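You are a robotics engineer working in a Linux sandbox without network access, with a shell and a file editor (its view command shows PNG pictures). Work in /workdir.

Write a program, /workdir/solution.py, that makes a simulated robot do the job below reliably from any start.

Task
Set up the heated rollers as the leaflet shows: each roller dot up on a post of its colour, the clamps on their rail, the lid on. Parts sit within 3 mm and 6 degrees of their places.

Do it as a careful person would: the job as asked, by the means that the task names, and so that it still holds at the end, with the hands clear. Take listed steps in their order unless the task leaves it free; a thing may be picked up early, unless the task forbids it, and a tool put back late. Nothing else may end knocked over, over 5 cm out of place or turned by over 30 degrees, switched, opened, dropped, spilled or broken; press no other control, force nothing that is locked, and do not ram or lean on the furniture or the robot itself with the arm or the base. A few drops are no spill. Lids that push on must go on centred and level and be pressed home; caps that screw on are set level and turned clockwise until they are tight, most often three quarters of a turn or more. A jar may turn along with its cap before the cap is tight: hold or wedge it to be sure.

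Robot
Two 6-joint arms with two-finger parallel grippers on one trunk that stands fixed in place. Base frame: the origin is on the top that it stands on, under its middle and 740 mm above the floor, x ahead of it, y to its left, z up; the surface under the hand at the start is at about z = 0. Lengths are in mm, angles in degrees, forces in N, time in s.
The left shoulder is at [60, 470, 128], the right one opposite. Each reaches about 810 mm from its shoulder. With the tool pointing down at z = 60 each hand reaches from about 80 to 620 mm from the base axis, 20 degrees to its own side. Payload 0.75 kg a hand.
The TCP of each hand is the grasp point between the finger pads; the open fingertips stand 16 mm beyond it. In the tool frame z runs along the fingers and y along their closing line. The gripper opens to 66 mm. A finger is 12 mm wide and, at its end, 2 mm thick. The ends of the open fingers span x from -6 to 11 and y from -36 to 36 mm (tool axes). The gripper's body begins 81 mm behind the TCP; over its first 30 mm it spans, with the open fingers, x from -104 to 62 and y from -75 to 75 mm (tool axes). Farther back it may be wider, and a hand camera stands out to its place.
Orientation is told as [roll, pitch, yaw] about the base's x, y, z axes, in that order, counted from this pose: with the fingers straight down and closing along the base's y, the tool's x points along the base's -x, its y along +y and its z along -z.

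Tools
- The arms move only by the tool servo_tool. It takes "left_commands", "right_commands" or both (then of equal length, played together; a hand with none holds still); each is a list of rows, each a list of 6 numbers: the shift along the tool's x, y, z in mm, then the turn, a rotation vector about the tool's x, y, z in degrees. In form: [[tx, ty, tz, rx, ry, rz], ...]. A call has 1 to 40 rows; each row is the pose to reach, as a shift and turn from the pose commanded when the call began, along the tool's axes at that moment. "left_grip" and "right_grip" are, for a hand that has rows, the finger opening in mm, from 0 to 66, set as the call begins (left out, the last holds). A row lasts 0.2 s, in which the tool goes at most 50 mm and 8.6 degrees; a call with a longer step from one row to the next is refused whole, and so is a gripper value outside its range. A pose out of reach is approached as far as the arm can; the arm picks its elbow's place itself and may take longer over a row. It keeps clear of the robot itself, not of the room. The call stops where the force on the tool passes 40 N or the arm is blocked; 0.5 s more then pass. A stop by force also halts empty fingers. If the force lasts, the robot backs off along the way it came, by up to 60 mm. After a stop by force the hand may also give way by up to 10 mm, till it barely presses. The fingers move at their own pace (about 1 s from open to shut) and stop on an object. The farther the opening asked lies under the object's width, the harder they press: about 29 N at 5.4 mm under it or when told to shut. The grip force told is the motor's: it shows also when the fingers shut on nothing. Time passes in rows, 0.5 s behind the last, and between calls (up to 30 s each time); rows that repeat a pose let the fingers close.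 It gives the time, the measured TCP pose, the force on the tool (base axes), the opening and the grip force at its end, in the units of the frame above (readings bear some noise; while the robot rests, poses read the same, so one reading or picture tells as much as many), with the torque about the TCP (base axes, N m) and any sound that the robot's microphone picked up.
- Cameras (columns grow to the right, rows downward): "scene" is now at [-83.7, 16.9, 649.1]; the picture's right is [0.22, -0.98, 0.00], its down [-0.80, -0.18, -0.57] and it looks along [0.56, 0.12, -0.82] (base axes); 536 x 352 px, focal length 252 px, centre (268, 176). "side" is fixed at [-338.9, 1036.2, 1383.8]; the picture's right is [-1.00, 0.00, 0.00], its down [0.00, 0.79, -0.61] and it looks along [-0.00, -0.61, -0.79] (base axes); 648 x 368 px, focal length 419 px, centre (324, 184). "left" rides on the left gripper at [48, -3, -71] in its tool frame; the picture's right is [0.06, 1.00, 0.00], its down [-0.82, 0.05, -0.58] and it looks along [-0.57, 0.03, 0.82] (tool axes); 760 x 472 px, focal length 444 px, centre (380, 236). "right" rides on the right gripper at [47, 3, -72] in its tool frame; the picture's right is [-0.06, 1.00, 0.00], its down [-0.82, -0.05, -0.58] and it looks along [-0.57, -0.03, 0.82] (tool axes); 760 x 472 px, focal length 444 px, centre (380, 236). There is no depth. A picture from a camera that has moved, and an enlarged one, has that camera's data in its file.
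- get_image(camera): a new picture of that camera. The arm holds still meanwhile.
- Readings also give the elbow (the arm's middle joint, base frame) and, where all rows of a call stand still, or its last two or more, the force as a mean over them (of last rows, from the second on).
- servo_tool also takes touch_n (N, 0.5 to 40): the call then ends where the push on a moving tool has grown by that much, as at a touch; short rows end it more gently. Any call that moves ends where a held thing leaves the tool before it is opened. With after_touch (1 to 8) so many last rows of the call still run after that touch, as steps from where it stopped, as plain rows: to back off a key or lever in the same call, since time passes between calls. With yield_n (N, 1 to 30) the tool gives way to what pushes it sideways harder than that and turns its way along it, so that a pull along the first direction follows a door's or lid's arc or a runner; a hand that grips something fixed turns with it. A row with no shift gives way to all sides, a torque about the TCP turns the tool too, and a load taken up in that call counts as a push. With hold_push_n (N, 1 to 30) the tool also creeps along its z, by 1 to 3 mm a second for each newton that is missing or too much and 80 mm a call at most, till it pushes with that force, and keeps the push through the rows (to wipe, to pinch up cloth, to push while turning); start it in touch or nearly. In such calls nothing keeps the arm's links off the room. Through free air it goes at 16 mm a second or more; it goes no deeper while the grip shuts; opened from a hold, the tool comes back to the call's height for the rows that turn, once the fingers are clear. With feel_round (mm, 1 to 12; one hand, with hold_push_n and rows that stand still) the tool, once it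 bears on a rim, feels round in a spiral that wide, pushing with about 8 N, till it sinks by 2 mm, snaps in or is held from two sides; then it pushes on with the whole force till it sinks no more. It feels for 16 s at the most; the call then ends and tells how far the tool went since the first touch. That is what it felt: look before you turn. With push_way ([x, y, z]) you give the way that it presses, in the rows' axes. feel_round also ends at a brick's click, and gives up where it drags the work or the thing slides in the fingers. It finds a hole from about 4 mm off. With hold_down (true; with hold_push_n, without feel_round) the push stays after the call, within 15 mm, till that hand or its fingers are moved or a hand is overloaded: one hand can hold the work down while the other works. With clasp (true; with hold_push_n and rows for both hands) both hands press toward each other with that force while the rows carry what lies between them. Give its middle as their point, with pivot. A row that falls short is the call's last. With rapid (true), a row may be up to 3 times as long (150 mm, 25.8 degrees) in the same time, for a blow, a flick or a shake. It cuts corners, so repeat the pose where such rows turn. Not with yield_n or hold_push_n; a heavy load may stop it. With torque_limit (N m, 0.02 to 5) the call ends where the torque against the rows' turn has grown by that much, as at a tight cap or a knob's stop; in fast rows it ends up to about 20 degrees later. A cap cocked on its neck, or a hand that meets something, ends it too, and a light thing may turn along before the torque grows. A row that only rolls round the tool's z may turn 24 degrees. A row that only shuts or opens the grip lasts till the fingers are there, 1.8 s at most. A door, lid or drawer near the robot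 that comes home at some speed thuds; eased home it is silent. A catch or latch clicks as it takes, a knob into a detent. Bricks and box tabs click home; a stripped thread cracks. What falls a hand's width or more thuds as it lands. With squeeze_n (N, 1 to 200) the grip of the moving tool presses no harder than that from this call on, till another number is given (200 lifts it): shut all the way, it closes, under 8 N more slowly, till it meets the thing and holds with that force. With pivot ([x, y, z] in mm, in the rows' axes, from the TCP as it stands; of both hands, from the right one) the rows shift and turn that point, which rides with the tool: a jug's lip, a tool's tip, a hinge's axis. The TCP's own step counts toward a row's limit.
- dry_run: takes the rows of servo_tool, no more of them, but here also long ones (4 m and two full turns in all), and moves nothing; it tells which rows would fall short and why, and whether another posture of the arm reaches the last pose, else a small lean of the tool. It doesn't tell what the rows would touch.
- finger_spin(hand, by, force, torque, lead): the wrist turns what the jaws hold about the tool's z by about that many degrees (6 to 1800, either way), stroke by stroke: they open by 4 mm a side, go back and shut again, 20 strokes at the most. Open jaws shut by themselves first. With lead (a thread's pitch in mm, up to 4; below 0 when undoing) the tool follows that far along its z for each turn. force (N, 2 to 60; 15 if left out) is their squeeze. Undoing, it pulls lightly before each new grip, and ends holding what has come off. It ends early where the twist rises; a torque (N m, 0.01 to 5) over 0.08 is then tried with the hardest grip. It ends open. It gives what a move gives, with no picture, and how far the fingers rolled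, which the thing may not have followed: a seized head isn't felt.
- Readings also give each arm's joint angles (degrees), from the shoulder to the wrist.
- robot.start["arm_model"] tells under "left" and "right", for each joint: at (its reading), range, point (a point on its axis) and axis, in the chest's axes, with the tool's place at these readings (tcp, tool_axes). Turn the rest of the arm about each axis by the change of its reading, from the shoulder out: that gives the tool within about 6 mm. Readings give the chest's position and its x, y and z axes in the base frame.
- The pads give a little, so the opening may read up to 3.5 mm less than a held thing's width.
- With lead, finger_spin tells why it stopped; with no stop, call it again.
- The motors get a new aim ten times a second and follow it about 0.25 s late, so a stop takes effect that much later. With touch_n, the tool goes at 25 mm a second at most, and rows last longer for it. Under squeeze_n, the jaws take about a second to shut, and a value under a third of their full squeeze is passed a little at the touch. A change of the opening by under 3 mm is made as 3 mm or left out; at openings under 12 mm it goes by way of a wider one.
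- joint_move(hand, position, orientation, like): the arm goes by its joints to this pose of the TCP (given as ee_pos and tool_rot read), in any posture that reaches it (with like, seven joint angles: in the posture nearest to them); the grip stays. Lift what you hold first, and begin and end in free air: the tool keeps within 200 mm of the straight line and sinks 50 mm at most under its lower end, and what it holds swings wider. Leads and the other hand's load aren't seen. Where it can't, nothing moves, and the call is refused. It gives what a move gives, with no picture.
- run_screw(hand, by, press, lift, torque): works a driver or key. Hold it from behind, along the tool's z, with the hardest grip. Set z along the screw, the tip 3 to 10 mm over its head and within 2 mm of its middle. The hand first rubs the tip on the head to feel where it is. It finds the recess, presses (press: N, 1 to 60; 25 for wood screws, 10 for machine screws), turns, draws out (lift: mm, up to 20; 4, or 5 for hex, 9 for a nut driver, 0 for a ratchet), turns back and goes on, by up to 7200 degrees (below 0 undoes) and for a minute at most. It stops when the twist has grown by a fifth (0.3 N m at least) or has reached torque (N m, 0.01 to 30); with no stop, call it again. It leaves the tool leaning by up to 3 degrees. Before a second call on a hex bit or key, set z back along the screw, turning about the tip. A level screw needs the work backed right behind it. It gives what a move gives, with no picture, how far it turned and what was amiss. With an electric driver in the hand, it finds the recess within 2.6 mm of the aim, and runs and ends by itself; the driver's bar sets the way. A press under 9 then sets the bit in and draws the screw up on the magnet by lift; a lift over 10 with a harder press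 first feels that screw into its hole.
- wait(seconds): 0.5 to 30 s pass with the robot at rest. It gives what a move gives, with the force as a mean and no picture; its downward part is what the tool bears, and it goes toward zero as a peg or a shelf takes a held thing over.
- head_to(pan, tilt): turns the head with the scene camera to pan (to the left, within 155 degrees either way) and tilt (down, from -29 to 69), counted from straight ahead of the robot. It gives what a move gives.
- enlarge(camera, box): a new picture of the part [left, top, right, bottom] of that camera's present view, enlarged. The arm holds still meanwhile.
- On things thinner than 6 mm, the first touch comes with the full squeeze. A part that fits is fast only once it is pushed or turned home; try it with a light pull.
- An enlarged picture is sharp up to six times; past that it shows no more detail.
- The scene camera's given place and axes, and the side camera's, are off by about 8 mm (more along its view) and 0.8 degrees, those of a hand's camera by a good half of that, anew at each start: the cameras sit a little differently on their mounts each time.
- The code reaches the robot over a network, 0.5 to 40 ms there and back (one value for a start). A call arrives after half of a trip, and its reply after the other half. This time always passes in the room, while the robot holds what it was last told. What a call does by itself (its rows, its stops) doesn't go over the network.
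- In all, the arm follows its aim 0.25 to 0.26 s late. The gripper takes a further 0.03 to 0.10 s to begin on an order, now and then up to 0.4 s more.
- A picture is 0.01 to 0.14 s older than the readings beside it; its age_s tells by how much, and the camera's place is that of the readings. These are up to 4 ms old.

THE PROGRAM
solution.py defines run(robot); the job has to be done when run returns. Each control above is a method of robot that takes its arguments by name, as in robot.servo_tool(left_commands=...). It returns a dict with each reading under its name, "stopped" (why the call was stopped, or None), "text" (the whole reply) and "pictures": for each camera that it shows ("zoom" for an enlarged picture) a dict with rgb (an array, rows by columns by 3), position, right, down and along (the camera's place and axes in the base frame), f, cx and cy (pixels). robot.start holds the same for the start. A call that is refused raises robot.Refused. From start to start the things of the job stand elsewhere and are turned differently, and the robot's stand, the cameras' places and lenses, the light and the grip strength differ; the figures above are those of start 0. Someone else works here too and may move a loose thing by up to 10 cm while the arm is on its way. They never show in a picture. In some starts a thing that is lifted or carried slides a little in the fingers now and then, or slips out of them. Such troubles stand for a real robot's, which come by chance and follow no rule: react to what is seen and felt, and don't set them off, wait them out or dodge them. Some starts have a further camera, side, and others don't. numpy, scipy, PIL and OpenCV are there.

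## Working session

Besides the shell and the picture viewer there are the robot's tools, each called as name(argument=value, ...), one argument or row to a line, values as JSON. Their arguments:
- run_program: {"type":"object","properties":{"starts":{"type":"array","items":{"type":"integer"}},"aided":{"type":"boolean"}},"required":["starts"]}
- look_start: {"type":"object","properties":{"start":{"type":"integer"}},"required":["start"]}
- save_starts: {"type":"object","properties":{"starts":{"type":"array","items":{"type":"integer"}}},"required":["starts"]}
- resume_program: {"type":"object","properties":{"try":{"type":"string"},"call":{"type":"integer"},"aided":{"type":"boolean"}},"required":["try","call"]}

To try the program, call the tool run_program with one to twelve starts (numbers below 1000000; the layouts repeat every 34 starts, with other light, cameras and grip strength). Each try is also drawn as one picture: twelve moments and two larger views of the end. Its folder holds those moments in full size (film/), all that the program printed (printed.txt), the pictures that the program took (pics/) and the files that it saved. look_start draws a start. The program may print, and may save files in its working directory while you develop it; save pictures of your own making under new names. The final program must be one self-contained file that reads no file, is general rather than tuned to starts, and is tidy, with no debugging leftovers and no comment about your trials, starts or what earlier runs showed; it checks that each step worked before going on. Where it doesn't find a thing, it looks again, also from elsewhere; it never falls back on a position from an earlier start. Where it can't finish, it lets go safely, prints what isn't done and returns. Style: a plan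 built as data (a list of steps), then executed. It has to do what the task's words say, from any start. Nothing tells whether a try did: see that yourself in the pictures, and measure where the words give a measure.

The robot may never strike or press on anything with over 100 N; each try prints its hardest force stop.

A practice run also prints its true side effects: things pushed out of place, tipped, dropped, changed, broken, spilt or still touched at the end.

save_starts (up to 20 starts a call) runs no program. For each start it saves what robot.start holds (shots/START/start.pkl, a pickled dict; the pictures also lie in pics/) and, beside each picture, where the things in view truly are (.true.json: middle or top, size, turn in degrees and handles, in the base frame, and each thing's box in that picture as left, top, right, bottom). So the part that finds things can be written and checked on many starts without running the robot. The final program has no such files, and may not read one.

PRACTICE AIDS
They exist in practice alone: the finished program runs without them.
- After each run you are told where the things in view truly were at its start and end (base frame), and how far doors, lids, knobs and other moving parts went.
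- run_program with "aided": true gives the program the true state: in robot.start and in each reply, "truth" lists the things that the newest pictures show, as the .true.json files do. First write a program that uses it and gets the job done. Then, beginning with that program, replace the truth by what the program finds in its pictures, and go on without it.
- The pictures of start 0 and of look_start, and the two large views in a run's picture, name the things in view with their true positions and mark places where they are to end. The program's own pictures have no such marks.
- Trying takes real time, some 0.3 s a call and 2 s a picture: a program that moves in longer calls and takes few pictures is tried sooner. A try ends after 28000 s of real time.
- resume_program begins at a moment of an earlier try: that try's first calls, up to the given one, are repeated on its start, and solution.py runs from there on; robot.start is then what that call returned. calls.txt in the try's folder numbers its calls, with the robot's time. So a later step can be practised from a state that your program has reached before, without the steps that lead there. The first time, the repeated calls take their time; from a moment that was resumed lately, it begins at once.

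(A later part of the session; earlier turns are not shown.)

```bash
cd /workdir && cat src/40_world.py src/50_plan.py
```

```text
# ---------------------------------------------------------------- what stands where

WORK_AREA = corners((50, 510), (-460, 290), (0, 70))
HEATER_SHAPE = [corners(*[(-half, half) for half in HEATER_HALF], (0, DECK_Z))]
BOXES = {'clamp': [(12.5, (14.5, 13, 12.5)), (32, (1.5, 10, 6))],
         'lid': [(LID_HEIGHT / 2, (*LID_HALF, LID_HEIGHT / 2)), (BAR_Z - 8, (*BAR_HALF[:2], 14))]}


@dataclass(eq=False)
class Thing:
    """A part at the pose T, or in its place on the heater.  sure is False while a roller's ends may be mixed up."""
    kind: str
    T: np.ndarray
    place: tuple = None
    sure: bool = True


class World:
    """What is known of the heater and the parts.

    The belief holds the errors of the arms and cameras, the heater's pose and the dot of each standing roller,
    which is counted in the heater's frame once the roller is in its place.
    """

    def __init__(self, robot):
        self.robot, self.belief = robot, Belief()
        self.arms = [Arm(robot, name, self.belief) for name in ('right', 'left')]
        self.belief.put('scene', np.zeros(6), SCENE_SIGMA)
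        self.things, self.spots, self.refuted, self.leaflet_x = [], [], [], 500.

    def heater(self, values=None):
        x, y, yaw = (values or self.belief)['heater']
        return flat(x, y, yaw * DEG)

    def seat(self, place):
        kind, x, y = place
        return self.heater() @ flat(x, y, 0, LEDGE_Z if kind == 'lid' else DECK_Z)

    def filled(self, place):
        return any(thing.place == place for thing in self.things)

    def loose(self, kind):
        """The loose things of a kind; if any are astray on the heater, only those, as they may be in the way."""
        things = [thing for thing in self.things if thing.kind == kind and not thing.place]
        return [thing for thing in things if self.floor(thing.T[:3, 3]) > FLOOR_Z] or things

    def where(self, thing):
        if thing in self.belief:
            return pose(self.landmark(thing) - ROLLER_HEIGHT * UP)
        return self.seat(thing.place) if thing.place else thing.T

    def floor(self, point):
        """The height of what lies under a point."""
        return DECK_Z if (np.abs(apply(inv(self.heater()), point)[:2]) < HEATER_HALF).all() else FLOOR_Z

    def add(self, kind, T, place=None, sure=True):
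        thing = Thing(kind, T, place, sure)
        self.things.append(thing)
        if kind in ROLLER_RADIUS and place:
            self.belief.put(thing, (*place[1:], DECK_Z + ROLLER_HEIGHT), (1.5, 1.5, 0.3))
        elif kind in ROLLER_RADIUS and sure and T[2, 2] > 0.98:
            self.belief.put(thing, apply(T, ROLLER_HEIGHT * UP), (20, 20, 2.5))
        return thing

    def remove(self, thing):
        self.things.remove(thing)
        self.belief.drop(thing)

    # Landmarks are the rings of the free posts and the dots of the standing rollers.

    def landmarks(self, on_heater):
        dots = [thing for thing in self.things if thing in self.belief and bool(thing.place) == on_heater]
        return dots + [post for post in POSTS if on_heater and not self.filled(post)]

    def landmark(self, owner, values=None):
        if owner in POSTS:
            return apply(self.heater(values), (*owner[1:], DECK_Z))
        dot = (values or self.belief)[owner]
        return apply(self.heater(values), dot) if owner.place else dot

    def points(self, on_heater):
        return np.array([self.landmark(owner) for owner in self.landmarks(on_heater)]).reshape(-1, 3)

    def match(self, view, marks, on_heater, gate):
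        """The marks that belong to known landmarks, by their owners."""
        owners = self.landmarks(on_heater)
        if not owners or not marks:
            return {}
        points = np.array([self.landmark(owner) for owner in owners])
        seen = np.array([[complex(*view.on_level(mark.pixel, point[2])[:2]) for point in points] for mark in marks])
        alike = np.array([[mark.colour == owner[0] and mark.ring if owner in POSTS else
                           mark.colour == owner.kind and 0.7 < mark.radius / view.scale(point) / DOT_RADIUS < 1.4
                           for owner, point in zip(owners, points)] for mark in marks])
        pairs = match_points(seen, points[:, 0] + 1j * points[:, 1], alike, gate, max(4., gate / 5))
        return {owners[j]: marks[i] for i, j in pairs}

    def register(self, view, sensor, camera, found):
        """Correct the belief and the view's camera by the marks found; camera gives its pose for the sensor's errors."""
        self.belief.put('jitter', np.zeros(6), np.multiply(JITTER_SIGMA, 0.2 if sensor == 'scene' else 1))
        if found:
            pixels = np.array([mark.pixel for mark in found.values()])

            def misses(values):
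                points = [self.landmark(owner, values) for owner in found]
                return (view.project(points, nudge(camera(values[sensor]), values['jitter'])) - pixels) / 0.4

            names = [sensor, 'jitter', 'heater'] + [owner for owner in found if owner not in POSTS]
            self.belief.mean, self.belief.cov = self.belief.solve(names, misses)
        view.camera = nudge(camera(self.belief[sensor]), self.belief['jitter'])

    def view(self, arm):
        picture = arm.picture()
        view = View(picture, arm.camera(self.belief[arm.name]), arm.gain)
        view.black_out(arm.lens.silhouette([finger_shape(arm.opening, side) for side in (1, -1)], np.eye(4), 22) > 0)
        return view

    def look(self, arm):
        """A picture by an arm's camera, and the landmarks that it shows."""
        view = self.view(arm)
        marks = find_rings(view, self.belief['heater'], 170) + find_dots(view)
        gate = max(11., 50. / (1 + len(arm.views)))
        found = self.match(view, marks, True, gate)
        strays = [mark for mark in marks if mark.ring and all(mark is not other for other in found.values())]
        drift = np.median([np.linalg.norm(view.on_level(mark.pixel, point[2]) - point)
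                           for owner, mark in found.items() for point in [self.landmark(owner)]] or [0])
        if len(found) < max(1 + (drift > 3.5), 3 * len(strays)):
            found = {}
        elif len(arm.views) >= CALIBRATION_VIEWS and drift > 3.5:
            self.belief.loosen('heater', (4, 4, 2))
        found.update(self.match(view, marks, False, gate))
        self.register(view, arm.name, arm.camera, found)
        if len(found) >= 4:
            arm.views.append(arm.tool())
        return view, found, marks

    def find_heater(self, view, marks):
        """Put the heater where its posts best explain the rings and dots."""
        marks = [mark for mark in marks if mark.colour]
        seen = np.array([complex(*view.on_level(mark.pixel, DECK_Z + ROLLER_HEIGHT * (not mark.ring))[:2])
                         for mark in marks])
        posts = np.array([complex(x, y) for _, x, y in POSTS])
        alike = np.array([[mark.colour == post[0] for post in POSTS] for mark in marks])
        best, best_score = None, 0
        for (i, j), (k, m) in itertools.combinations(np.argwhere(alike), 2):
            if abs(posts[j] - posts[m]) > 75 and abs(abs((seen[i] - seen[k]) / (posts[j] - posts[m])) - 1) < 0.05:
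                spin = (seen[i] - seen[k]) / (posts[j] - posts[m])
                centre = seen[i] - spin * posts[j]
                gap = np.where(alike, np.abs(seen[:, None] - centre - spin * posts), np.inf).min(0)
                score = np.maximum(1 - (gap / 5) ** 2, 0).sum()
                if score > best_score:
                    best, best_score = np.array([centre.real, centre.imag, np.angle(spin) / DEG]), score
        if best_score < 6:
            raise Trouble('the heater is not to be seen')
        if 'heater' not in self.belief or (np.abs(wrap(best - self.belief['heater'], 360)) > (2.5, 2.5, 1)).any():
            self.belief.put('heater', best, (30, 30, 5))

    def add_standing(self, view, marks):
        """Add the standing rollers whose dots are not yet accounted for."""
        for mark in marks:
            known = [self.landmark(thing) for thing in self.things if thing in self.belief]
            if mark.ring or not mark.colour or any(np.linalg.norm(view.on_level(mark.pixel, dot[2]) - dot) < 9 for dot in known):
                continue
            high = view.on_level(mark.pixel, DECK_Z + ROLLER_HEIGHT)
            posts = [post for post in POSTS if post[0] == mark.colour and not self.filled(post)
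                     and np.linalg.norm((high - self.seat(post)[:3, 3])[:2]) < 4]
            top = (DECK_Z if posts else self.floor(high)) + ROLLER_HEIGHT
            if stands_at(view, mark, top):
                self.add(mark.colour, pose(view.on_level(mark.pixel, top) - ROLLER_HEIGHT * UP), *posts)

    def shapes(self, without=None):
        return ([(SHAPES[thing.kind], self.where(thing)) for thing in self.things if thing is not without]
                + [(SHAPES[arm.held.kind], arm.tool() @ inv(arm.held.grasp.G)) for arm in self.arms if arm.held])

    def missing(self, kind):
        held = [arm.held.kind for arm in self.arms if arm.held]
        return [place[0] for place in PLACES].count(kind) - (held + [thing.kind for thing in self.things]).count(kind)

    def add_by_colour(self, view, kind):
        """Add the things of a kind that are still missing where patches of its colour have their shape."""
        if self.missing(kind) <= 0:
            return
        others = self.shapes() + [(HEATER_SHAPE, self.heater())] * (kind == 'lid')
        patches = view.mask(kind)
        for shape, T in others:
            patches &= 1 - view.silhouette(shape, T, 3)
        count, _, stats, centres = cv2.connectedComponentsWithStats(cv2.morphologyEx(patches, cv2.MORPH_OPEN, np.ones((3, 3))))
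        candidates = []
        for i in range(1, count):
            point = view.on_level(centres[i], FLOOR_Z + 20)
            large = stats[i, cv2.CC_STAT_AREA] / view.scale(point) ** 2 > (8000 if kind == 'lid' else 150)
            if large and -20 < point[0] < 560 and abs(point[1]) < 650:
                floor = 0. if kind == 'lid' else self.floor(view.on_level(centres[i], DECK_Z + 15))
                T, fit = recognise(view, kind, view.on_level(centres[i], floor + 20), floor, others)
                middle = apply(T, MIDDLES[kind])
                doubts = sum(np.linalg.norm(middle - spot) < 15 for spot in self.refuted)
                candidates.append((fit - 0.15 * doubts, T, middle))
        added = []
        for fit, T, middle in sorted(candidates, key=lambda candidate: -candidate[0]):
            if fit > 0.3 and self.missing(kind) > 0 and all(np.linalg.norm(middle - other) > 20 for other in added):
                if kind == 'lid':
                    T, _ = fit_shape([view.crop(middle, 220, 260)], kind, T, pose(middle), (6, 6, 0.5, 0.2, 0.2, 4), (6, 3))
                self.add(kind, T, sure=kind not in ROLLER_RADIUS)
                added.append(middle)

    def refine(self, thing, view):
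        """Measure a loose thing anew in a close view."""
        kind, middle = thing.kind, apply(thing.T, MIDDLES[thing.kind])
        if kind == 'lid':
            T, agree = fit_shape([view], kind, thing.T, pose(middle), (6, 6, 1, 0.3, 0.3, 4), (24, 12, 6, 3))
        else:
            others, floor = self.shapes(thing), self.floor(middle)
            guess, _ = recognise(view, kind, middle, floor, others)
            if kind in ROLLER_RADIUS and guess[:3, 2] @ thing.T[:3, 2] < 0:
                guess = guess @ END_OVER_END
            sigma = (8, 8, 8, 12, 12, 12) if floor > FLOOR_Z else (4, 4, 3 if kind == 'clamp' else 0.6, 5, 5, 10)
            T, agree = max((fit_shape([view], kind, start, pose(apply(start, MIDDLES[kind])), sigma, (10, 6, 3))
                            for start in (guess, thing.T)), key=lambda fit: fit[1])
            if cover(view, kind, T, others) < 0.6:
                agree = 0
        if agree < 30:
            self.refuted.append(middle)
            raise Trouble(f'a {kind} part is not where it was')
        if kind in ROLLER_RADIUS:
            thing.sure &= T[:3, 2] @ thing.T[:3, 2] > 0.8
        thing.T = T

    def sits_in(self, place, view):
        """Whether a close view shows a clamp in that place."""
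        kind, seat = place[0], self.seat(place)
        T, agree = fit_shape([view], kind, seat, seat, (2, 2, 0.2, 0.3, 0.3, 3), (6, 3))
        off = inv(seat) @ T
        return (agree >= 35 and cover(view, kind, T) > 0.55
                and np.linalg.norm(off[:3, 3]) < 2.8 and np.linalg.norm(turn_of(off)) < 5 * DEG)

    def find_spots(self, view):
        """Bare spots of the table, where a part can be set down to be taken anew."""
        heater = view.silhouette(HEATER_SHAPE, self.heater())
        self.spots = []
        for spot in corners(np.arange(110, 440, 25), np.arange(-300, 160, 25), [0]):
            pixels = view.project(spot + np.array([circle(radius) for radius in range(2, 32, 2)]))
            rgb = cv2.blur(view.sample(pixels), (3, 3))
            yellow = np.subtract(*chroma(rgb))
            if (view.shows(pixels).all() and not heater[tuple(pixels.astype(int).T[::-1])].any()
                    and 0.16 < yellow.min() and yellow.max() < 0.5 and rgb.sum(-1).min() > 0.7 * rgb.sum(-1).max()):
                self.spots.append(spot)

    def scene(self, area, pan=0, tilt=56):
        """A sharp view of an area by the scene camera, and that camera's pose as a function of its errors."""
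        self.robot.head_to(pan=pan, tilt=tilt)
        picture = scene_picture(self.robot, area)

        def camera(errors):
            return camera_pose(picture) @ nudge(np.eye(4), errors)

        return View(picture, camera(self.belief['scene']), white_balance(picture)), camera

    def take_stock(self, view, marks):
        self.add_standing(view, marks)
        for kind in (*ROLLER_RADIUS, 'clamp', 'lid'):
            self.add_by_colour(view, kind)

    def survey(self):
        """Find the heater and all loose things anew with the scene camera."""
        view, camera = self.scene(WORK_AREA)
        marks = find_rings(view, (290, 40), 300) + find_dots(view)
        for thing in [thing for thing in self.things if not thing.place]:
            self.remove(thing)
        self.find_heater(view, marks)
        self.register(view, 'scene', camera, self.match(view, marks, True, 15))
        self.take_stock(view, marks)
        self.register(view, 'scene', camera, self.match(view, marks, False, 5))
        self.find_spots(view)
        self.leaflet_x = max(self.leaflet_x, apply(self.heater(), HEATER_SHAPE[0])[:, 0].max() + 20)

    def solids(self, without=None):
        """All that a hand keeps clear of."""
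        solids = [(pose((300, 0, -100)), (900, 900, 100), 0),
                  (pose((self.leaflet_x, -30, 0), ry(17 * DEG)) @ pose((50, 0, 100)), (50, 280, 200), 0),
                  column(np.eye(4), 48, 0, 700), column(np.eye(4), 66, 0, 50)]
        solids += [column(flat(*arm.chain.shoulder[:2], 0), radius, 0, high) for arm in self.arms
< truncated lines 283-312 >
...and the share of the way spent getting there.
DETOURS = sorted((up / 40 + abs(ahead) / 30 + wait, up, ahead, wait)
                 for up in (0, 25, 50, 90, 140) for ahead in (-120, -80, -40, 0, 40, 80) for wait in (0, 0.15))


@dataclass
class Grasp:
    """A way to hold a thing: the tool's pose in the thing's frame, the width between the pads, and a rating."""
    G: np.ndarray
    width: float
    cost: float = 0.
    gap: float = GAP

    def least_opening(self):
        return max(self.width - 6, 1)

    def wide_opening(self):
        return self.width + 2 * self.gap


@dataclass
class Held:
    """A part in a hand, which took it with the tool at origin; tries counts the attempts to put it somewhere."""
    kind: str
    grasp: Grasp
    origin: np.ndarray
    tries: int = 0


def grasps(kind):
    def grasp(height, yaw, lean, width, cost=0., pad=10., frame=np.eye(4)):
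        return Grasp(frame @ tool_pose(height * UP, yaw * DEG, lean * DEG) @ pose((-2.8, 0, -pad)), width,
                     cost + (lean / 35) ** 2, 2 * GAP if kind == 'lid' else GAP)

    if kind == 'lid':
        return [grasp(BAR_Z, 0, lean, 2 * BAR_HALF[1], pad=7.) for lean in range(-25, 56, 5)]
    if kind == 'clamp':
        return ([grasp(29 + 5 * abs(np.sin(lean * DEG)), 90, lean, 3., pad=16.5) for lean in range(-50, 51, 10)]
                + [grasp(20, 0, 0, 26., 4., frame=pose(MIDDLES[kind], ry(roll * DEG)) @ pose(-MIDDLES[kind]))
                   for roll in (-65, -50, 50, 65)])
    width = 2 * ROLLER_RADIUS[kind]
    return ([grasp(ROLLER_HEIGHT - depth, 0, lean, width, (depth - 13) / 10, frame=end)
             for end in (np.eye(4), END_OVER_END) for depth in (13, 26)
             for lean in (-60, -45, -30, -15, 0, 10, 20, 30, 40, 50, 60, 70)]
            + [grasp(ROLLER_HEIGHT - 16, 0, lean, width, pad - 12, pad) for lean in (-60, -45) for pad in (15, 18, 21)])


def lift(kind, poses):
    """The shift by which a part at these poses is raised to be carried; the wide lid goes over all else."""
    return np.where(kind == 'lid', CLEAR_Z - poses[..., 2, 3:], LIFT) * UP


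def alike_turns(kind):
    """The turns that leave a thing as it was."""
    return pose(R=rz(np.arange(0, 360, 15 if kind in ROLLER_RADIUS else 180) * DEG))


def hand_balls(opening):
    fingers = np.concatenate([finger_shape(opening, side) for side in (1, -1)])
    return np.r_[np.c_[fingers, np.zeros(len(fingers))], BODY]


def load_points(held):
    """Points all over a held thing, in the tool frame."""
    box = np.concatenate(SHAPES[held.kind])
    low, high = box.min(0), box.max(0)
    points = corners(*[np.linspace(a, b, int((b - a) / 22) + 2) for a, b in zip(low[:2], high[:2])], (0, high[2] / 2))
    return apply(inv(held.grasp.G), points)


def clearance(tools, balls, solids):
    """For each tool pose, the least distance from the balls that ride on the tool to the solids."""
    points = apply(tools, balls[:, :3]).astype(np.float32)
    least = np.full(len(tools), 60.)
    reach = np.linalg.norm(balls[:, :3], axis=1).max() + 60
    for T, half, radius in solids:
        back = inv(T).astype(np.float32)
        near = np.flatnonzero((np.abs(apply(back, tools[:, :3, 3])) < np.add(half, reach)).all(1))
        out = np.abs(points[near] @ back[:3, :3].T + back[:3, 3]) - np.float32([half[0] - radius, half[1] - radius, half[2]])
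        side = np.hypot(np.maximum(out[..., 0], 0), np.maximum(out[..., 1], 0)) - radius
        side += np.minimum(np.maximum(out[..., 0], out[..., 1]), 0)
        gap = np.hypot(np.maximum(side, 0), np.maximum(out[..., 2], 0)) + np.minimum(np.maximum(side, out[..., 2]), 0)
        least[near] = np.minimum(least[near], (gap - balls[:, 3]).min(1, initial=60))
    return least


def overhang(arm, q):
    """How far the elbow swings out beyond what is safe beside the table, where a wall may stand."""
    waist, lift = q[..., 0], q[..., 1]
    return arm.side * UPPER_ARM * np.sin(lift) * np.sin(waist) + 25 * np.cos(waist) - ELBOW_ROOM


def strain(arm, tools):
    """How awkward these tool poses are for an arm; infinite where it can't take them."""
    q = arm.joints(tools) / DEG
    waist, lift, fold, roll, pitch, spin = np.moveaxis(q, -1, 0)
    margin = np.minimum(q - arm.limits[:, 0] / DEG, arm.limits[:, 1] / DEG - q).min(-1)
    possible = ((margin > 4) & (fold > 32) & (pitch > 14) & (np.abs(roll) < 120) & (np.abs(waist) < 125)
                & (overhang(arm, q * DEG) < 0))
    cost = ((np.maximum(55 - fold, 0) / 20) ** 2 + (np.maximum(14 - margin, 0) / 10) ** 2
            + (np.maximum(30 - pitch, 0) / 15) ** 2 + (roll / 70) ** 2 + (spin / 130) ** 2)
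    return np.where(possible, cost, np.inf)


def crowding(cost, tools, balls, solids, wanted, least):
    """The cost of tool poses, raised where their clearance is under the wanted one, infinite under the least."""
    possible = np.isfinite(cost)
    room = clearance(tools[possible], balls, solids)
    cost = cost.copy()
    cost[possible] += np.where(room < least, np.inf, 5 * (np.maximum(wanted - room, 0) / (wanted - least)) ** 2)
    return cost


def resemble(tools, tool):
    return ((np.linalg.norm(tools[..., :3, 3] - tool[:3, 3], axis=-1) < 25)
            & ((tools[..., :3, :3] * tool[:3, :3]).sum((-1, -2)) > 1 + 2 * np.cos(24 * DEG)))


class Planner:
    """Chooses which hand takes which part how, by way of the table where no one grasp suits both ends."""

    def __init__(self, world):
        self.world, self.failures = world, []

    def holds(self, arm, kind, poses, grasp, solids, looks=()):
        """For things at these poses, the least cost of a grasp and the tool's pose for it."""
        tools = poses[:, None] @ alike_turns(kind) @ grasp.G
        roll = np.arcsin(np.abs(tools[..., 2, 1]).clip(0, 1)) / DEG
        steep = (tools[..., 2, 2] < -0.3) & (roll < 32)
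        cost = np.full(tools.shape[:2], np.inf)
        if steep.any():
            raised = shifted(tools, lift(kind, poses)[:, None])
            cost[steep] = (strain(arm, tools[steep]) + strain(arm, raised[steep]) / 3
                           + (roll[steep] / 10) ** 2 + 4 * (1 + tools[steep][:, 2, 2]))
            seated = poses[:, 2, 3, None] > DECK_Z - 1
            cost += seated * (np.maximum(angle_between(tools[..., :3, 2], -UP) - 25, 0) / 7) ** 2
            for failed in self.failures:
                cost += 3 * resemble(tools, failed)
            if looks:
                cost += 3 * len(looks) * ~(resemble(tools, looks[-1][1]) & (arm is looks[-1][0]))
            balls = hand_balls(grasp.wide_opening())
            cost = crowding(cost, tools, balls, solids, 7., -1.5)
            near = np.linalg.norm(tools[..., :2, 3] - arm.chain.shoulder[:2], axis=-1) < 240
            cost[near] = crowding(cost[near], arm.chain.forward(arm.joints(tools[near])), balls, arm.keep_out, 5., 0.5)
        return cost.min(1), tools[np.arange(len(poses)), cost.argmin(1)]

    def stops(self, kind, solids):
        """Poses on bare spots of the table that are clear of everything, spread out."""
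        spots = np.array(self.world.spots).reshape(-1, 3)
        spots = spots[clearance(pose(spots + 55 * UP), np.array([[0, 0, 0, 0], [0, 0, -5., 0]]), solids) > 44]
        chosen = []
        for spot in sorted(spots, key=lambda spot: abs(spot[1]) + abs(spot[0] - 200) / 3):
            if len(chosen) < 12 and all(np.linalg.norm(spot - other) > 45 for other in chosen):
                chosen.append(spot)
        upright, other = rests(kind)[:2]
        turns = [pose(R=rz(yaw * DEG)) for yaw in range(0, 360, 30)]
        ways = [upright] + [T @ other for T in turns] if kind in ROLLER_RADIUS else [T @ upright for T in turns[:6]]
        return np.array([shifted(T, spot) for spot in chosen for T in ways]).reshape(-1, 4, 4)

    def routes(self, place, solids, relays):
        """Where a part may be put next, and the cost that remains from each of those poses to the place."""
        kind = place[0]
        goals = self.world.seat(place)[None]
        if not relays or kind == 'lid':
            return goals, np.zeros(1), self.table(kind, goals, solids)
        goals = np.r_[goals, self.stops(kind, solids)]
        table = self.table(kind, goals, solids)
        remaining = np.r_[0, np.full(len(goals) - 1, np.inf)]
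        for _ in range(3):
            onward = (table + remaining).min(1, keepdims=True)
            remaining[1:] = (table + onward).min(0)[1:] + RELAY_COST + 3 * (goals[1:, 2, 2] < 0.9)
        return goals, remaining, table

    def ways(self, kind):
        return [(arm, grasp) for arm in self.world.arms for grasp in grasps(kind)]

    def table(self, kind, poses, solids):
        return np.array([self.holds(arm, kind, poses, grasp, solids)[0] + grasp.cost / 2 for arm, grasp in self.ways(kind)])

    def choose_pick(self, place, things, looks=()):
        """The thing, arm, grasp and tool pose with which the way to the place begins.

        looks are the (arm, tool pose) for which the thing has been looked at; ways unlike the last cost more.
        """
        kind = place[0]
        ways = self.ways(kind)
        starts, tools = np.zeros((len(things), len(ways))), {}
        for i, thing in enumerate(things):
            solids = self.world.solids(thing)
            for k, (arm, grasp) in enumerate(ways):
                (cost,), (tools[i, k],) = self.holds(arm, kind, self.world.where(thing)[None], grasp, solids, looks)
                starts[i, k] = cost + grasp.cost / 2
        for relays in (False, True):
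            _, remaining, table = self.routes(place, self.world.solids(things[0] if len(things) == 1 else None), relays)
            total = starts + (table + remaining).min(1)
            if total.min() < RELAY_COST + 3:
                break
        if not np.isfinite(total.min()):
            raise Trouble(f'no way is free from a {kind} part to its place')
        i, k = np.unravel_index(total.argmin(), total.shape)
        return things[i], *ways[k], tools[i, k]

    def choose_put(self, arm, place):
        """The pose to which the held part goes next, whether that is its place, and the tool's pose there."""
        solids = self.world.solids()
        for relays in (False, True):
            goals, remaining, _ = self.routes(place, solids, relays)
            cost, tools = self.holds(arm, place[0], goals, arm.held.grasp, solids)
            total = cost + remaining
            if total.min() < RELAY_COST + 2:
                break
        if not np.isfinite(total.min()):
            raise Trouble(f'no way is free for the {place[0]} part in the hand')
        return total.argmin() == 0, tools[total.argmin()]

    def balls(self, arm, opening=None):
        balls = hand_balls(arm.opening if opening is None else opening)
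        return np.r_[balls, np.pad(load_points(arm.held), ((0, 0), (0, 1)))] if arm.held else balls

    def sight(self, arm, tools, points, opening=None):
        """For each tool pose, how many of the points its camera would show."""
        fingers = [finger_shape(arm.opening if opening is None else opening, side) for side in (1, -1)]
        hidden = arm.lens.silhouette(fingers, np.eye(4), 18)
        if arm.held:
            hidden |= arm.lens.silhouette(SHAPES[arm.held.kind], inv(arm.held.grasp.G), 12)
        pixels = arm.lens.project(apply(inv(tools), points))
        column, row = np.moveaxis(np.clip(pixels, 0, arm.lens.size - 1).astype(int), -1, 0)
        return (arm.lens.shows(pixels, 42) & (hidden[row, column] == 0)).sum(-1)

    def viewpoint(self, arm, tool, points, needed, opening=None):
        """A pose near a working pose that shows so many of the points."""
        offsets = corners((-70, -35, 0, 25, 50, 80, 115), (-35, 0, 35), (50, 65, 80, 100, 125, 150))
        toward_camera = unit(np.cross(tool[:3, 1], -UP))
        tools = shifted(tool, offsets @ np.array([toward_camera, np.cross(UP, toward_camera), UP]))
        cost = (strain(arm, tools) + np.linalg.norm(offsets * (1.2, 2, 1), axis=1) / 40
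                + 12 * (1 - np.minimum(self.sight(arm, tools, points, opening) / needed, 1)) ** 1.5)
        balls, solids = self.balls(arm, opening), self.world.solids()
        cost = crowding(cost, tools, balls, solids, 22., 8.)
        if not np.isfinite(cost.min()):
            raise Trouble('there is no room to look at the work')
        return tools[cost.argmin()]

    def vantage(self, arm, point, distances, rating):
        """A pose from which the camera looks at a point; rating adds its own cost to each candidate."""
        yaw, lean, distance = corners(np.arange(0, 360, 15) * DEG, np.arange(-30, 61, 10) * DEG, distances).T
        tools = tool_pose(np.zeros((len(yaw), 3)), yaw, lean)
        ahead = arm.mount[:3, 3] + distance[:, None] * [-np.sin(18 * DEG), 0, np.cos(18 * DEG)]
        tools = shifted(tools, point - (tools[:, :3, :3] @ ahead[..., None])[..., 0])
        cost = crowding(strain(arm, tools) + rating(tools), tools, self.balls(arm), self.world.solids(), 55., 35.)
        if not np.isfinite(cost.min()):
            raise Trouble('there is no room to look from')
        return tools[cost.argmin()]

    def path(self, arm, goal):
        """A joint path to a tool pose, bent as far as needed to keep clear; the lid stays level."""
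        part = np.linspace(0, 1, 41)[:, None]
        swell = np.minimum(np.minimum(part, 1 - part) / 0.2, 1)
        balls, solids = self.balls(arm), self.world.solids()
        with_lid = arm.held and arm.held.kind == 'lid'
        start, end = arm.q, arm.joints(goal)
        best, best_cost = None, 25. if with_lid else np.inf
        for cost, up, ahead, wait in DETOURS:
            if cost > best_cost:
                break
            path = start + np.clip((part - wait) / (1 - 2 * wait), 0, 1) * (end - start)
            tools = shifted(arm.tool(path), swell * (ahead, 0, up))
            if with_lid:
                R = arm.held.grasp.G[:3, :3]
                tools[:, :3, :3] = rz(heading(tools[:, :3, :3] @ R[0])) @ R
                tools[:, 2, 3] = goal[2, 3] + up * swell[:, 0]
                path[1:] = arm.joints(tools[1:])
            else:
                path[:, :3] = arm.joints(tools)[:, :3]
            tools = arm.tool(path)
            room = clearance(tools, balls, solids)
            from_ends = np.linalg.norm(tools[:, None, :3, 3] - tools[[0, -1], :3, 3], axis=-1)
            wanted = np.minimum((room[[0, -1]] - 2 + from_ends / 6).min(1), 28)
            past_limits = np.maximum(arm.limits[:, 0] - path, path - arm.limits[:, 1]).max() / DEG + 2
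            cost += sum(max(excess, 0) for excess in ((wanted - room).max(), 3 * (overhang(arm, path).max() - 4),
                                                      20 * past_limits, 20 * (24 - path[:, 2].min() / DEG)))
            if cost < best_cost:
                best, best_cost = path, cost
        if best is None:
            raise Trouble('no way is free for the lid')
        return best
```

```bash
cd /workdir && cat src/60_job.py
```

```text
# ---------------------------------------------------------------- the job

# How far over its place a part first meets what takes it.
ENTRY = {'clamp': RAIL_Z - DECK_Z, **{kind: POST_Z - DECK_Z for kind in ROLLER_RADIUS}}

# Points of each kind of thing that a view has to show for a good measure.
OUTPOSTS = {'clamp': corners((-15, 15), (-13, 13), (0, 30)),
            'lid': corners((-143, 143), (-73, 73), (LID_HEIGHT,)),
            **{kind: corners((-r, r), (-r, r), (0, ROLLER_HEIGHT)) for kind, r in ROLLER_RADIUS.items()}}

# How a part may have moved between the pads: a swing in degrees and a slide downward.
SLIPS = [(swing, slide) for slide in (0, 8) for swing in (0, 12, -12, 25, -25, 38, -38)] + [(0, 16)]

# The lid's way into its seat: one corner dips beside the deck, the end wall and then the long wall slide up
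# against the deck, and the far walls come down.  Rows are x, y, z in the seat's frame, then roll and pitch.
LID_WAY = np.array([(5, 5, 22, -2.3, 1.1), (5, 5, 6.5, -2.3, 1.1), (-4, 5, 6, -2.3, 1.1), (-2, 5, 2.5, -2.6, 0),
                    (-1, -4, 2.5, -2.6, 0), (0, -2, -2.5, 0, 0)])

TRIES = 7


class Job:
    def __init__(self, robot):
        self.world = World(robot)
        self.planner = Planner(self.world)

    def travel(self, arm, goal):
        """Take a hand to a pose through free air, with the other hand out of the way."""
        for other in self.world.arms:
            if other is not arm:
                self.park(other)
        arm.follow(self.planner.path(arm, goal), 0.7 if arm.held else 1.)

    def park(self, arm):
        goal = tool_pose((320, arm.side * 460, 280), 0)
        if np.linalg.norm(arm.miss(goal)) > 45:
            arm.follow(self.planner.path(arm, goal), 0.7 if arm.held else 1.)

    def hover(self, arm, tool, height):
        """Bring a hand that is nearby down from above to that height over a pose."""
        path = self.planner.path(arm, shifted(tool, np.clip(arm.miss(tool)[2], max(height, 50), LIFT) * UP))
        arm.glide(*arm.tool(path[4::4]), shifted(tool, height * UP))

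    def survey(self):
        for arm in self.world.arms:
            self.park(arm)
        self.world.survey()

    def calibrate(self, arm):
        """Learn an arm's errors from unlike views of the heater and, if they are on its side, the loose rollers."""
        world = self.world

        def look_at(points):
            def rating(tools):
                likeness = sum(np.exp(-(np.linalg.norm(turn_of(inv(view) @ tools), axis=1) / DEG / 35) ** 2)
                               for view in arm.views + tried)
                return 3 * likeness - 0.5 * np.minimum(self.planner.sight(arm, tools, points), 11)

            tried.append(self.planner.vantage(arm, points.mean(0), (200, 240, 280), rating))
            self.travel(arm, tried[-1])
            world.look(arm)

        tried = []
        while len(arm.views) < CALIBRATION_VIEWS:
            if len(tried) > len(arm.views) + 2:
                raise Trouble(f'the {arm.name} camera does not make out the heater')
            look_at(world.points(True))
        loose = world.points(False)
        if tried and len(loose) >= 4 and arm.side * loose[:, 1].mean() > 0:
            look_at(loose)

    def look_from(self, point, distances, rating):
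        """Look at a point with the nearer hand's camera, from the pose that rates best."""
        arm = min(self.world.arms, key=lambda arm: np.linalg.norm(point - arm.chain.shoulder))
        self.calibrate(arm)
        self.travel(arm, self.planner.vantage(arm, point, distances, partial(rating, arm)))
        return self.world.look(arm)

    def search(self, kind):
        """Look for a part that the survey doesn't show: to the sides, then down on the heater and round it."""
        world = self.world

        def from_above(arm, tools):
            return angle_between(tools[:, :3, :3] @ arm.mount[:3, 2], -UP) / 8

        for side in (-1, 1):
            view, _ = world.scene(corners((0, 540), (side * 150, side * 650), (0,)), side * 45)
            world.take_stock(view, find_dots(view))
            if world.loose(kind):
                return
        for x, y in ((0, 0), (0, 110), (0, -110), (170, 0), (-170, 0)):
            view, _, marks = self.look_from(apply(world.heater(), (x, y, 40)), (240, 280, 320), from_above)
            world.take_stock(view, marks)
            if world.missing(kind) <= 0:
                return
        raise Trouble(f'no loose {kind} part is to be seen')

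    def inspect(self, thing):
        """Look at an end of a roller that doesn't stand dot up, to tell which end has the dot."""
        world = self.world
        middle, axis = apply(thing.T, MIDDLES[thing.kind]), thing.T[:3, 2]

        def rating(arm, tools):
            slant = angle_between(axis, apply(tools, arm.mount[:3, 3]) - middle)
            return (np.maximum(np.minimum(slant, 180 - slant) - 40, 0) / 8) ** 2

        view, _, _ = self.look_from(middle, (160, 200), rating)
        world.refine(thing, view)
        if thing.T[:3, 2] @ (view.camera[:3, 3] - middle) < 0:
            thing.T = thing.T @ END_OVER_END
        dot = view.project(apply(thing.T, ROLLER_HEIGHT * UP))
        if not any(np.linalg.norm(mark.pixel - dot) < 5 * view.scale(middle) for mark in find_dots(view)):
            thing.T = thing.T @ END_OVER_END
        thing.sure = True

    def show(self, arm, thing, tool, opening):
        """Go to where the hand's camera shows a thing whole, as near to a working pose as may be."""
        dotted = thing in self.world.belief
        points = apply(self.world.where(thing), circle(6, ROLLER_HEIGHT, 4) if dotted else OUTPOSTS[thing.kind])

        def hidden(tools):
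            return 1 - self.planner.sight(arm, tools, points, opening) / len(points)

        def rating(tools):
            return 30 * hidden(tools) + np.linalg.norm(turn_of(inv(tool) @ tools), axis=1) / DEG / 25

        goal = self.planner.viewpoint(arm, tool, points, len(points), opening)
        if hidden(goal[None])[0] > 0.2:
            goal = self.planner.vantage(arm, points.mean(0), (290, 330, 370) if thing.kind == 'lid' else (170, 210), rating)
        self.travel(arm, goal)
        arm.open(opening)

    def approach(self, arm, thing, grasp, tool):
        """Go to where the hand's camera shows a loose thing, and measure it there."""
        world = self.world
        self.calibrate(arm)
        self.show(arm, thing, tool, grasp.wide_opening())
        dotted = thing in world.belief
        if dotted:
            world.belief.loosen(thing, (3, 3, 0))
        view, found, marks = world.look(arm)
        if not dotted:
            thing.place = next((bay for bay in BAYS if thing.kind == 'clamp' and not world.filled(bay)
                                and np.linalg.norm((world.seat(bay) - thing.T)[:3, 3]) < 20
                                and world.sits_in(bay, view)), None)
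            if not thing.place:
                world.refine(thing, view)
        elif thing not in found:
            world.remove(thing)
        world.add_standing(view, marks)
        if thing not in world.things and world.missing(thing.kind) > 0:
            raise Trouble(f'a {thing.kind} roller is not where it was')

    def pick(self, place):
        """Choose a part for that place, and look at it until the view suits the grasp; then take it."""
        world, kind = self.world, place[0]
        thing, looks = None, []
        for _ in range(6):
            if world.filled(place):
                return
            things = world.loose(kind)
            if thing in things:
                things = [thing]
            else:
                things, looks = [thing for thing in things if thing.sure] or things[:1], []
            if not things:
                self.search(kind)
            elif not things[0].sure:
                thing = things[0]
                self.inspect(thing)
            else:
                thing, arm, grasp, tool = self.planner.choose_pick(place, things, looks)
                if looks and looks[-1][0] is arm and resemble(tool, looks[-1][1]):
                    return self.take(arm, thing, grasp, tool)
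                self.approach(arm, thing, grasp, tool)
                looks.append((arm, tool))
        raise Trouble(f'the views of a {kind} part disagree')

    def take(self, arm, thing, grasp, tool):
        world, kind = self.world, thing.kind
        self.planner.failures.append(tool)
        arm.open(grasp.wide_opening())
        height = 28 if kind in ROLLER_RADIUS else 18
        self.hover(arm, tool, height)
        arm.settle(shifted(tool, height * UP), 2, 8)
        if cover(world.view(arm), kind, world.where(thing), world.shapes(thing)) < 0.5:
            raise Trouble(f'a {kind} part has gone from before the fingers')
        arm.glide(tool, pace=0.3, bold=0.75, free=False)
        arm.settle(tool, 2, 1.5 if kind == 'clamp' else 2.5, tries=2)
        if np.abs(arm.miss(tool)).max() > 6:
            raise Trouble(f'the fingers do not get down round a {kind} part')
        arm.grip(0)
        if not grasp.least_opening() < arm.opening < grasp.width + 3:
            raise Trouble(f'the fingers have not shut on a {kind} part')
        off = inv(tool) @ arm.tool()
        G = grasp.G @ pose(off[:3, 3] * (1, 0, 1), ry(turn_of(off)[1]))
        arm.held = Held(kind, replace(grasp, G=G), arm.tool())
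        world.remove(thing)
        arm.glide(shifted(arm.tool(), lift(kind, arm.tool() @ inv(G))))
        self.planner.failures.pop()

    def measure_held(self, arm):
        """Measure how the part sits in the fingers; tell how many of the heater's landmarks showed beside it."""
        world, kind, grasp = self.world, arm.held.kind, arm.held.grasp
        view, found, _ = world.look(arm)
        tool = view.camera @ inv(arm.camera(world.belief[arm.name])) @ arm.tool()
        across = unit(tool[:3, 1] * (1, 1, 0))
        frame = pose(apply(tool, 10 * UP), np.c_[np.cross(across, UP), across, UP])
        local = inv(frame) @ tool @ inv(grasp.G)
        fits = [fit_shape([view], kind, frame @ pose(-slide * UP, ry(swing * DEG)) @ local, frame,
                          (4, 1.5, 5, 1, 6, 1), (20, 10, 5, 3)) for swing, slide in SLIPS]
        T, agree = max(fits, key=lambda fit: fit[1] * (1.2 if fit is fits[0] else 1))
        if agree < 40 or cover(view, kind, T) < 0.6:
            raise Trouble(f'the {kind} part is not seen in the hand')
        grasp.G = inv(T) @ tool
        return len(set(found) & set(world.landmarks(True)))

    def put(self, arm, place):
        """Put the held part in its place, or on the table on its way there."""
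        world, kind = self.world, arm.held.kind
        home, tool = self.planner.choose_put(arm, place)
        goal = tool @ inv(arm.held.grasp.G)
        local = inv(world.heater()) @ goal
        self.travel(arm, self.planner.viewpoint(arm, tool, world.points(True), 5 if home else np.inf))
        if not self.measure_held(arm) and home and arm.held.tries == 1:
            raise Trouble('the heater does not show where it was')
        self.planner.failures.append(tool)
        if home:
            goal = self.insert(arm, local)
        else:
            self.set_down(arm, goal)
        self.let_go(arm)
        thing = world.add(kind, goal, place if home else None)
        arm.glide(shifted(arm.tool(), 50 * UP))
        if home:
            self.show(arm, thing, tool, arm.opening)
            self.confirm(arm, thing)
        self.planner.failures.pop()

    def measure_lid(self, arm):
        """See with the scene camera where along its bar the lid hangs in the fingers."""
        grasp = arm.held.grasp
        T = arm.tool() @ inv(grasp.G)
        view = self.world.scene(apply(T, OUTPOSTS['lid']))[0].crop(apply(T, MIDDLES['lid']), 230, 320)
        view.black_out(True)
        bar = T @ pose(BAR_Z * UP)
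        seen, agree = fit_shape([view], 'lid', T, bar, (15, 2, 2, 0.1, 3, 0.5), (24, 12, 6, 3))
        slide = apply(inv(T) @ seen, BAR_Z * UP)[0]
        if agree < 30 or abs(slide) > 15:
            raise Trouble('the lid does not hang as it should')
        if abs(slide) > 4:
            grasp.G = pose((-slide, 0, 0)) @ grasp.G

    def put_lid(self, arm, place):
        """Put the lid on; if a gap shows under it, take it up again."""
        world, held = self.world, arm.held
        self.measure_lid(arm)
        _, tool = self.planner.choose_put(arm, place)
        self.planner.failures.append(tool)
        self.travel(arm, shifted(tool, lift('lid', world.seat(place))))
        self.work_lid_home(arm, world.seat(place), tool)
        self.let_go(arm)
        thing, tool = world.add('lid', world.seat(place), place), arm.tool()
        arm.glide(shifted(tool, 50 * UP))
        if any(self.lid_gapes(arm, axis) for axis in (0, 1)):
            thing.place = None
            self.take(arm, thing, held.grasp, tool)
            arm.held.origin = held.origin
            raise Trouble('the lid does not sit on the heater')

    def work_lid_home(self, arm, seat, tool):
        """Lower the lid over the rollers and feel it into its seat, by one end or else by the other."""
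        for end in (1, -1):
            way = [seat @ nudge(np.eye(4), np.r_[row * (end, 1, 1, 1, end), 0]) @ inv(seat) @ tool for row in LID_WAY]
            for height in (55, 30, 0) if end == 1 else (0,):
                arm.glide(shifted(way[0], height * UP))
                if arm.miss(way[0])[2] > height + 9:
                    raise Trouble('the lid does not go over the rollers')
            arm.settle(way[0], 1.5, 4)
            arm.glide(*way[1:], pace=0.1, bold=0.75, free=False)
            if arm.miss(tool)[2] > 2:
                arm.lower(arm.miss(tool)[2] + 1)
            arm.relax()
            if arm.miss(tool)[2] < 3.5:
                return
        if arm.miss(tool)[2] > 10:
            raise Trouble('the lid does not go down into its seat')

    def lid_gapes(self, arm, axis):
        """Look at the heater's near end or side: where the lid isn't down, the deck shows under its rim."""
        heater = self.world.heater()
        outward = np.sign(apply(inv(heater), arm.chain.shoulder)[axis]) * np.eye(3)[axis]
        along = np.linspace(-0.9, 0.9, 30)[:, None] * np.eye(3)[1 - axis] * HEATER_HALF[1 - axis]
        joint = apply(heater, outward * (HEATER_HALF[axis] - 2) + along + LEDGE_Z * UP)

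        def rating(tools):
            slant = angle_between(apply(tools, arm.mount[:3, 3]) - joint.mean(0), heater[:3, :3] @ outward + 0.8 * UP)
            return (slant / 12) ** 2 - self.planner.sight(arm, tools, joint) / 3

        self.travel(arm, self.planner.vantage(arm, joint.mean(0), (170, 210, 250), rating))
        return gapes(self.world.view(arm), joint)

    def put_back(self, arm):
        """Set the held part down where it was taken."""
        goal = arm.held.origin @ inv(arm.held.grasp.G)
        self.travel(arm, shifted(arm.held.origin, lift(arm.held.kind, goal)))
        self.hover(arm, arm.held.origin, 16)
        self.touch_down(arm, goal)
        self.let_go(arm)
        arm.glide(shifted(arm.tool(), LIFT * UP))

    def let_go(self, arm):
        grasp, arm.held = arm.held.grasp, None
        arm.grip(grasp.wide_opening())

    def touch_down(self, arm, goal):
        """Lower the held part to a pose, as far as it goes; tell how much is left."""
        for _ in range(2):
            arm.lower(arm.load_height(goal) + 0.5)
            if arm.load_height(goal) < 2.5:
                break
        return arm.load_height(goal)

    def set_down(self, arm, goal):
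        self.hover(arm, goal @ arm.held.grasp.G, 16)
        if self.touch_down(arm, goal) > 6:
            raise Trouble(f'the {arm.held.kind} part does not go down')

    def insert(self, arm, local):
        """Lower the held part into its place, given in the heater's frame, and give that place in the base frame."""
        world, grasp, entry = self.world, arm.held.grasp, ENTRY[arm.held.kind]
        for _ in range(4):
            self.hover(arm, world.heater() @ local @ grasp.G, entry + 13)
            self.measure_held(arm)
            goal = world.heater() @ local
            tool = goal @ grasp.G
            if angle_between(tool[:3, 2], arm.tool()[:3, 2]) > 12:
                raise Trouble(f'the {arm.held.kind} part has turned in the fingers')
            arm.settle(shifted(tool, (entry + 10) * UP), 0.9, 5, inv(grasp.G)[:3, 3], 4)
            arm.glide(shifted(tool, (entry - 12) * UP), pace=0.3, bold=0.75, free=False)
            if arm.load_height(goal) > entry - 6 or self.touch_down(arm, goal) > 3.5:
                arm.feel()
            if arm.load_height(goal) < 5:
                return goal
            arm.glide(shifted(arm.tool(), (entry + 40 - arm.load_height(goal)) * UP))
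        raise Trouble(f'the {arm.held.kind} part does not go in')

    def confirm(self, arm, thing):
        """See that a part which has been let go sits in its place; if not, it counts as loose again."""
        world = self.world
        view, found, _ = world.look(arm)
        if thing.kind not in ROLLER_RADIUS:
            if not world.sits_in(thing.place, view):
                thing.place = None
        elif thing not in found or np.linalg.norm((world.where(thing) - world.seat(thing.place))[:3, 3]) > 3:
            world.remove(thing)
            raise Trouble(f'a {thing.kind} roller does not sit on its post')

    def back_off(self, patience):
        """Lift the hands clear; put back the lid, or any part that has had that many tries."""
        for arm in self.world.arms:
            if arm.shut and not arm.held:
                arm.grip(arm.opening + 2 * GAP)
            lowest = apply(arm.tool(), self.planner.balls(arm)[:, :3])[:, 2].min()
            if lowest < CLEAR_Z - 10:
                arm.glide(shifted(arm.tool(), min(CLEAR_Z - lowest, 100) * UP), free=False)
            if arm.held and (arm.held.tries >= patience or arm.held.kind == 'lid'):
                self.put_back(arm)

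    def attempt(self, action):
        """Do something, backing off, looking anew and trying again after any trouble; tell whether it worked."""
        for again in range(TRIES):
            try:
                if again:
                    self.back_off(2)
                    self.survey()
                action()
                return True
            except (Trouble, ValueError, cv2.error) as trouble:
                print(f'Trouble: {trouble}')
        return False

    def fill(self, place):
        """Bring a part to a place, setting it down on the way as often as that takes."""
        for _ in range(8):
            if self.world.filled(place):
                return
            holder = next((arm for arm in self.world.arms if arm.held), None)
            if holder:
                holder.held.tries += 1
                (self.put_lid if place[0] == 'lid' else self.put)(holder, place)
            else:
                self.pick(place)
        raise Trouble(f'a {place[0]} part gets no nearer to its place')

    def withdraw(self):
        """Leave the hands empty and clear of the work."""
        for _ in range(TRIES):
            try:
                self.back_off(0)
                for arm in self.world.arms:
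                    self.park(arm)
                return
            except Trouble as trouble:
                print(f'Trouble: {trouble}')


PLAN = ([('survey',)] + [('fill', post) for post in POSTS]
        + [('survey',)] + [('fill', bay) for bay in BAYS]
        + [('survey',), ('fill', PLACES[-1])])


def run(robot):
    job = Job(robot)
    for name, *arguments in PLAN:
        if not job.attempt(partial(getattr(job, name), *arguments)):
            break
    job.withdraw()
    undone = [place[0] for place in PLACES if not job.world.filled(place)]
    print(f'Not in place: {", ".join(undone)}.' if undone else 'The rollers, the clamps and the lid are in place.')
```

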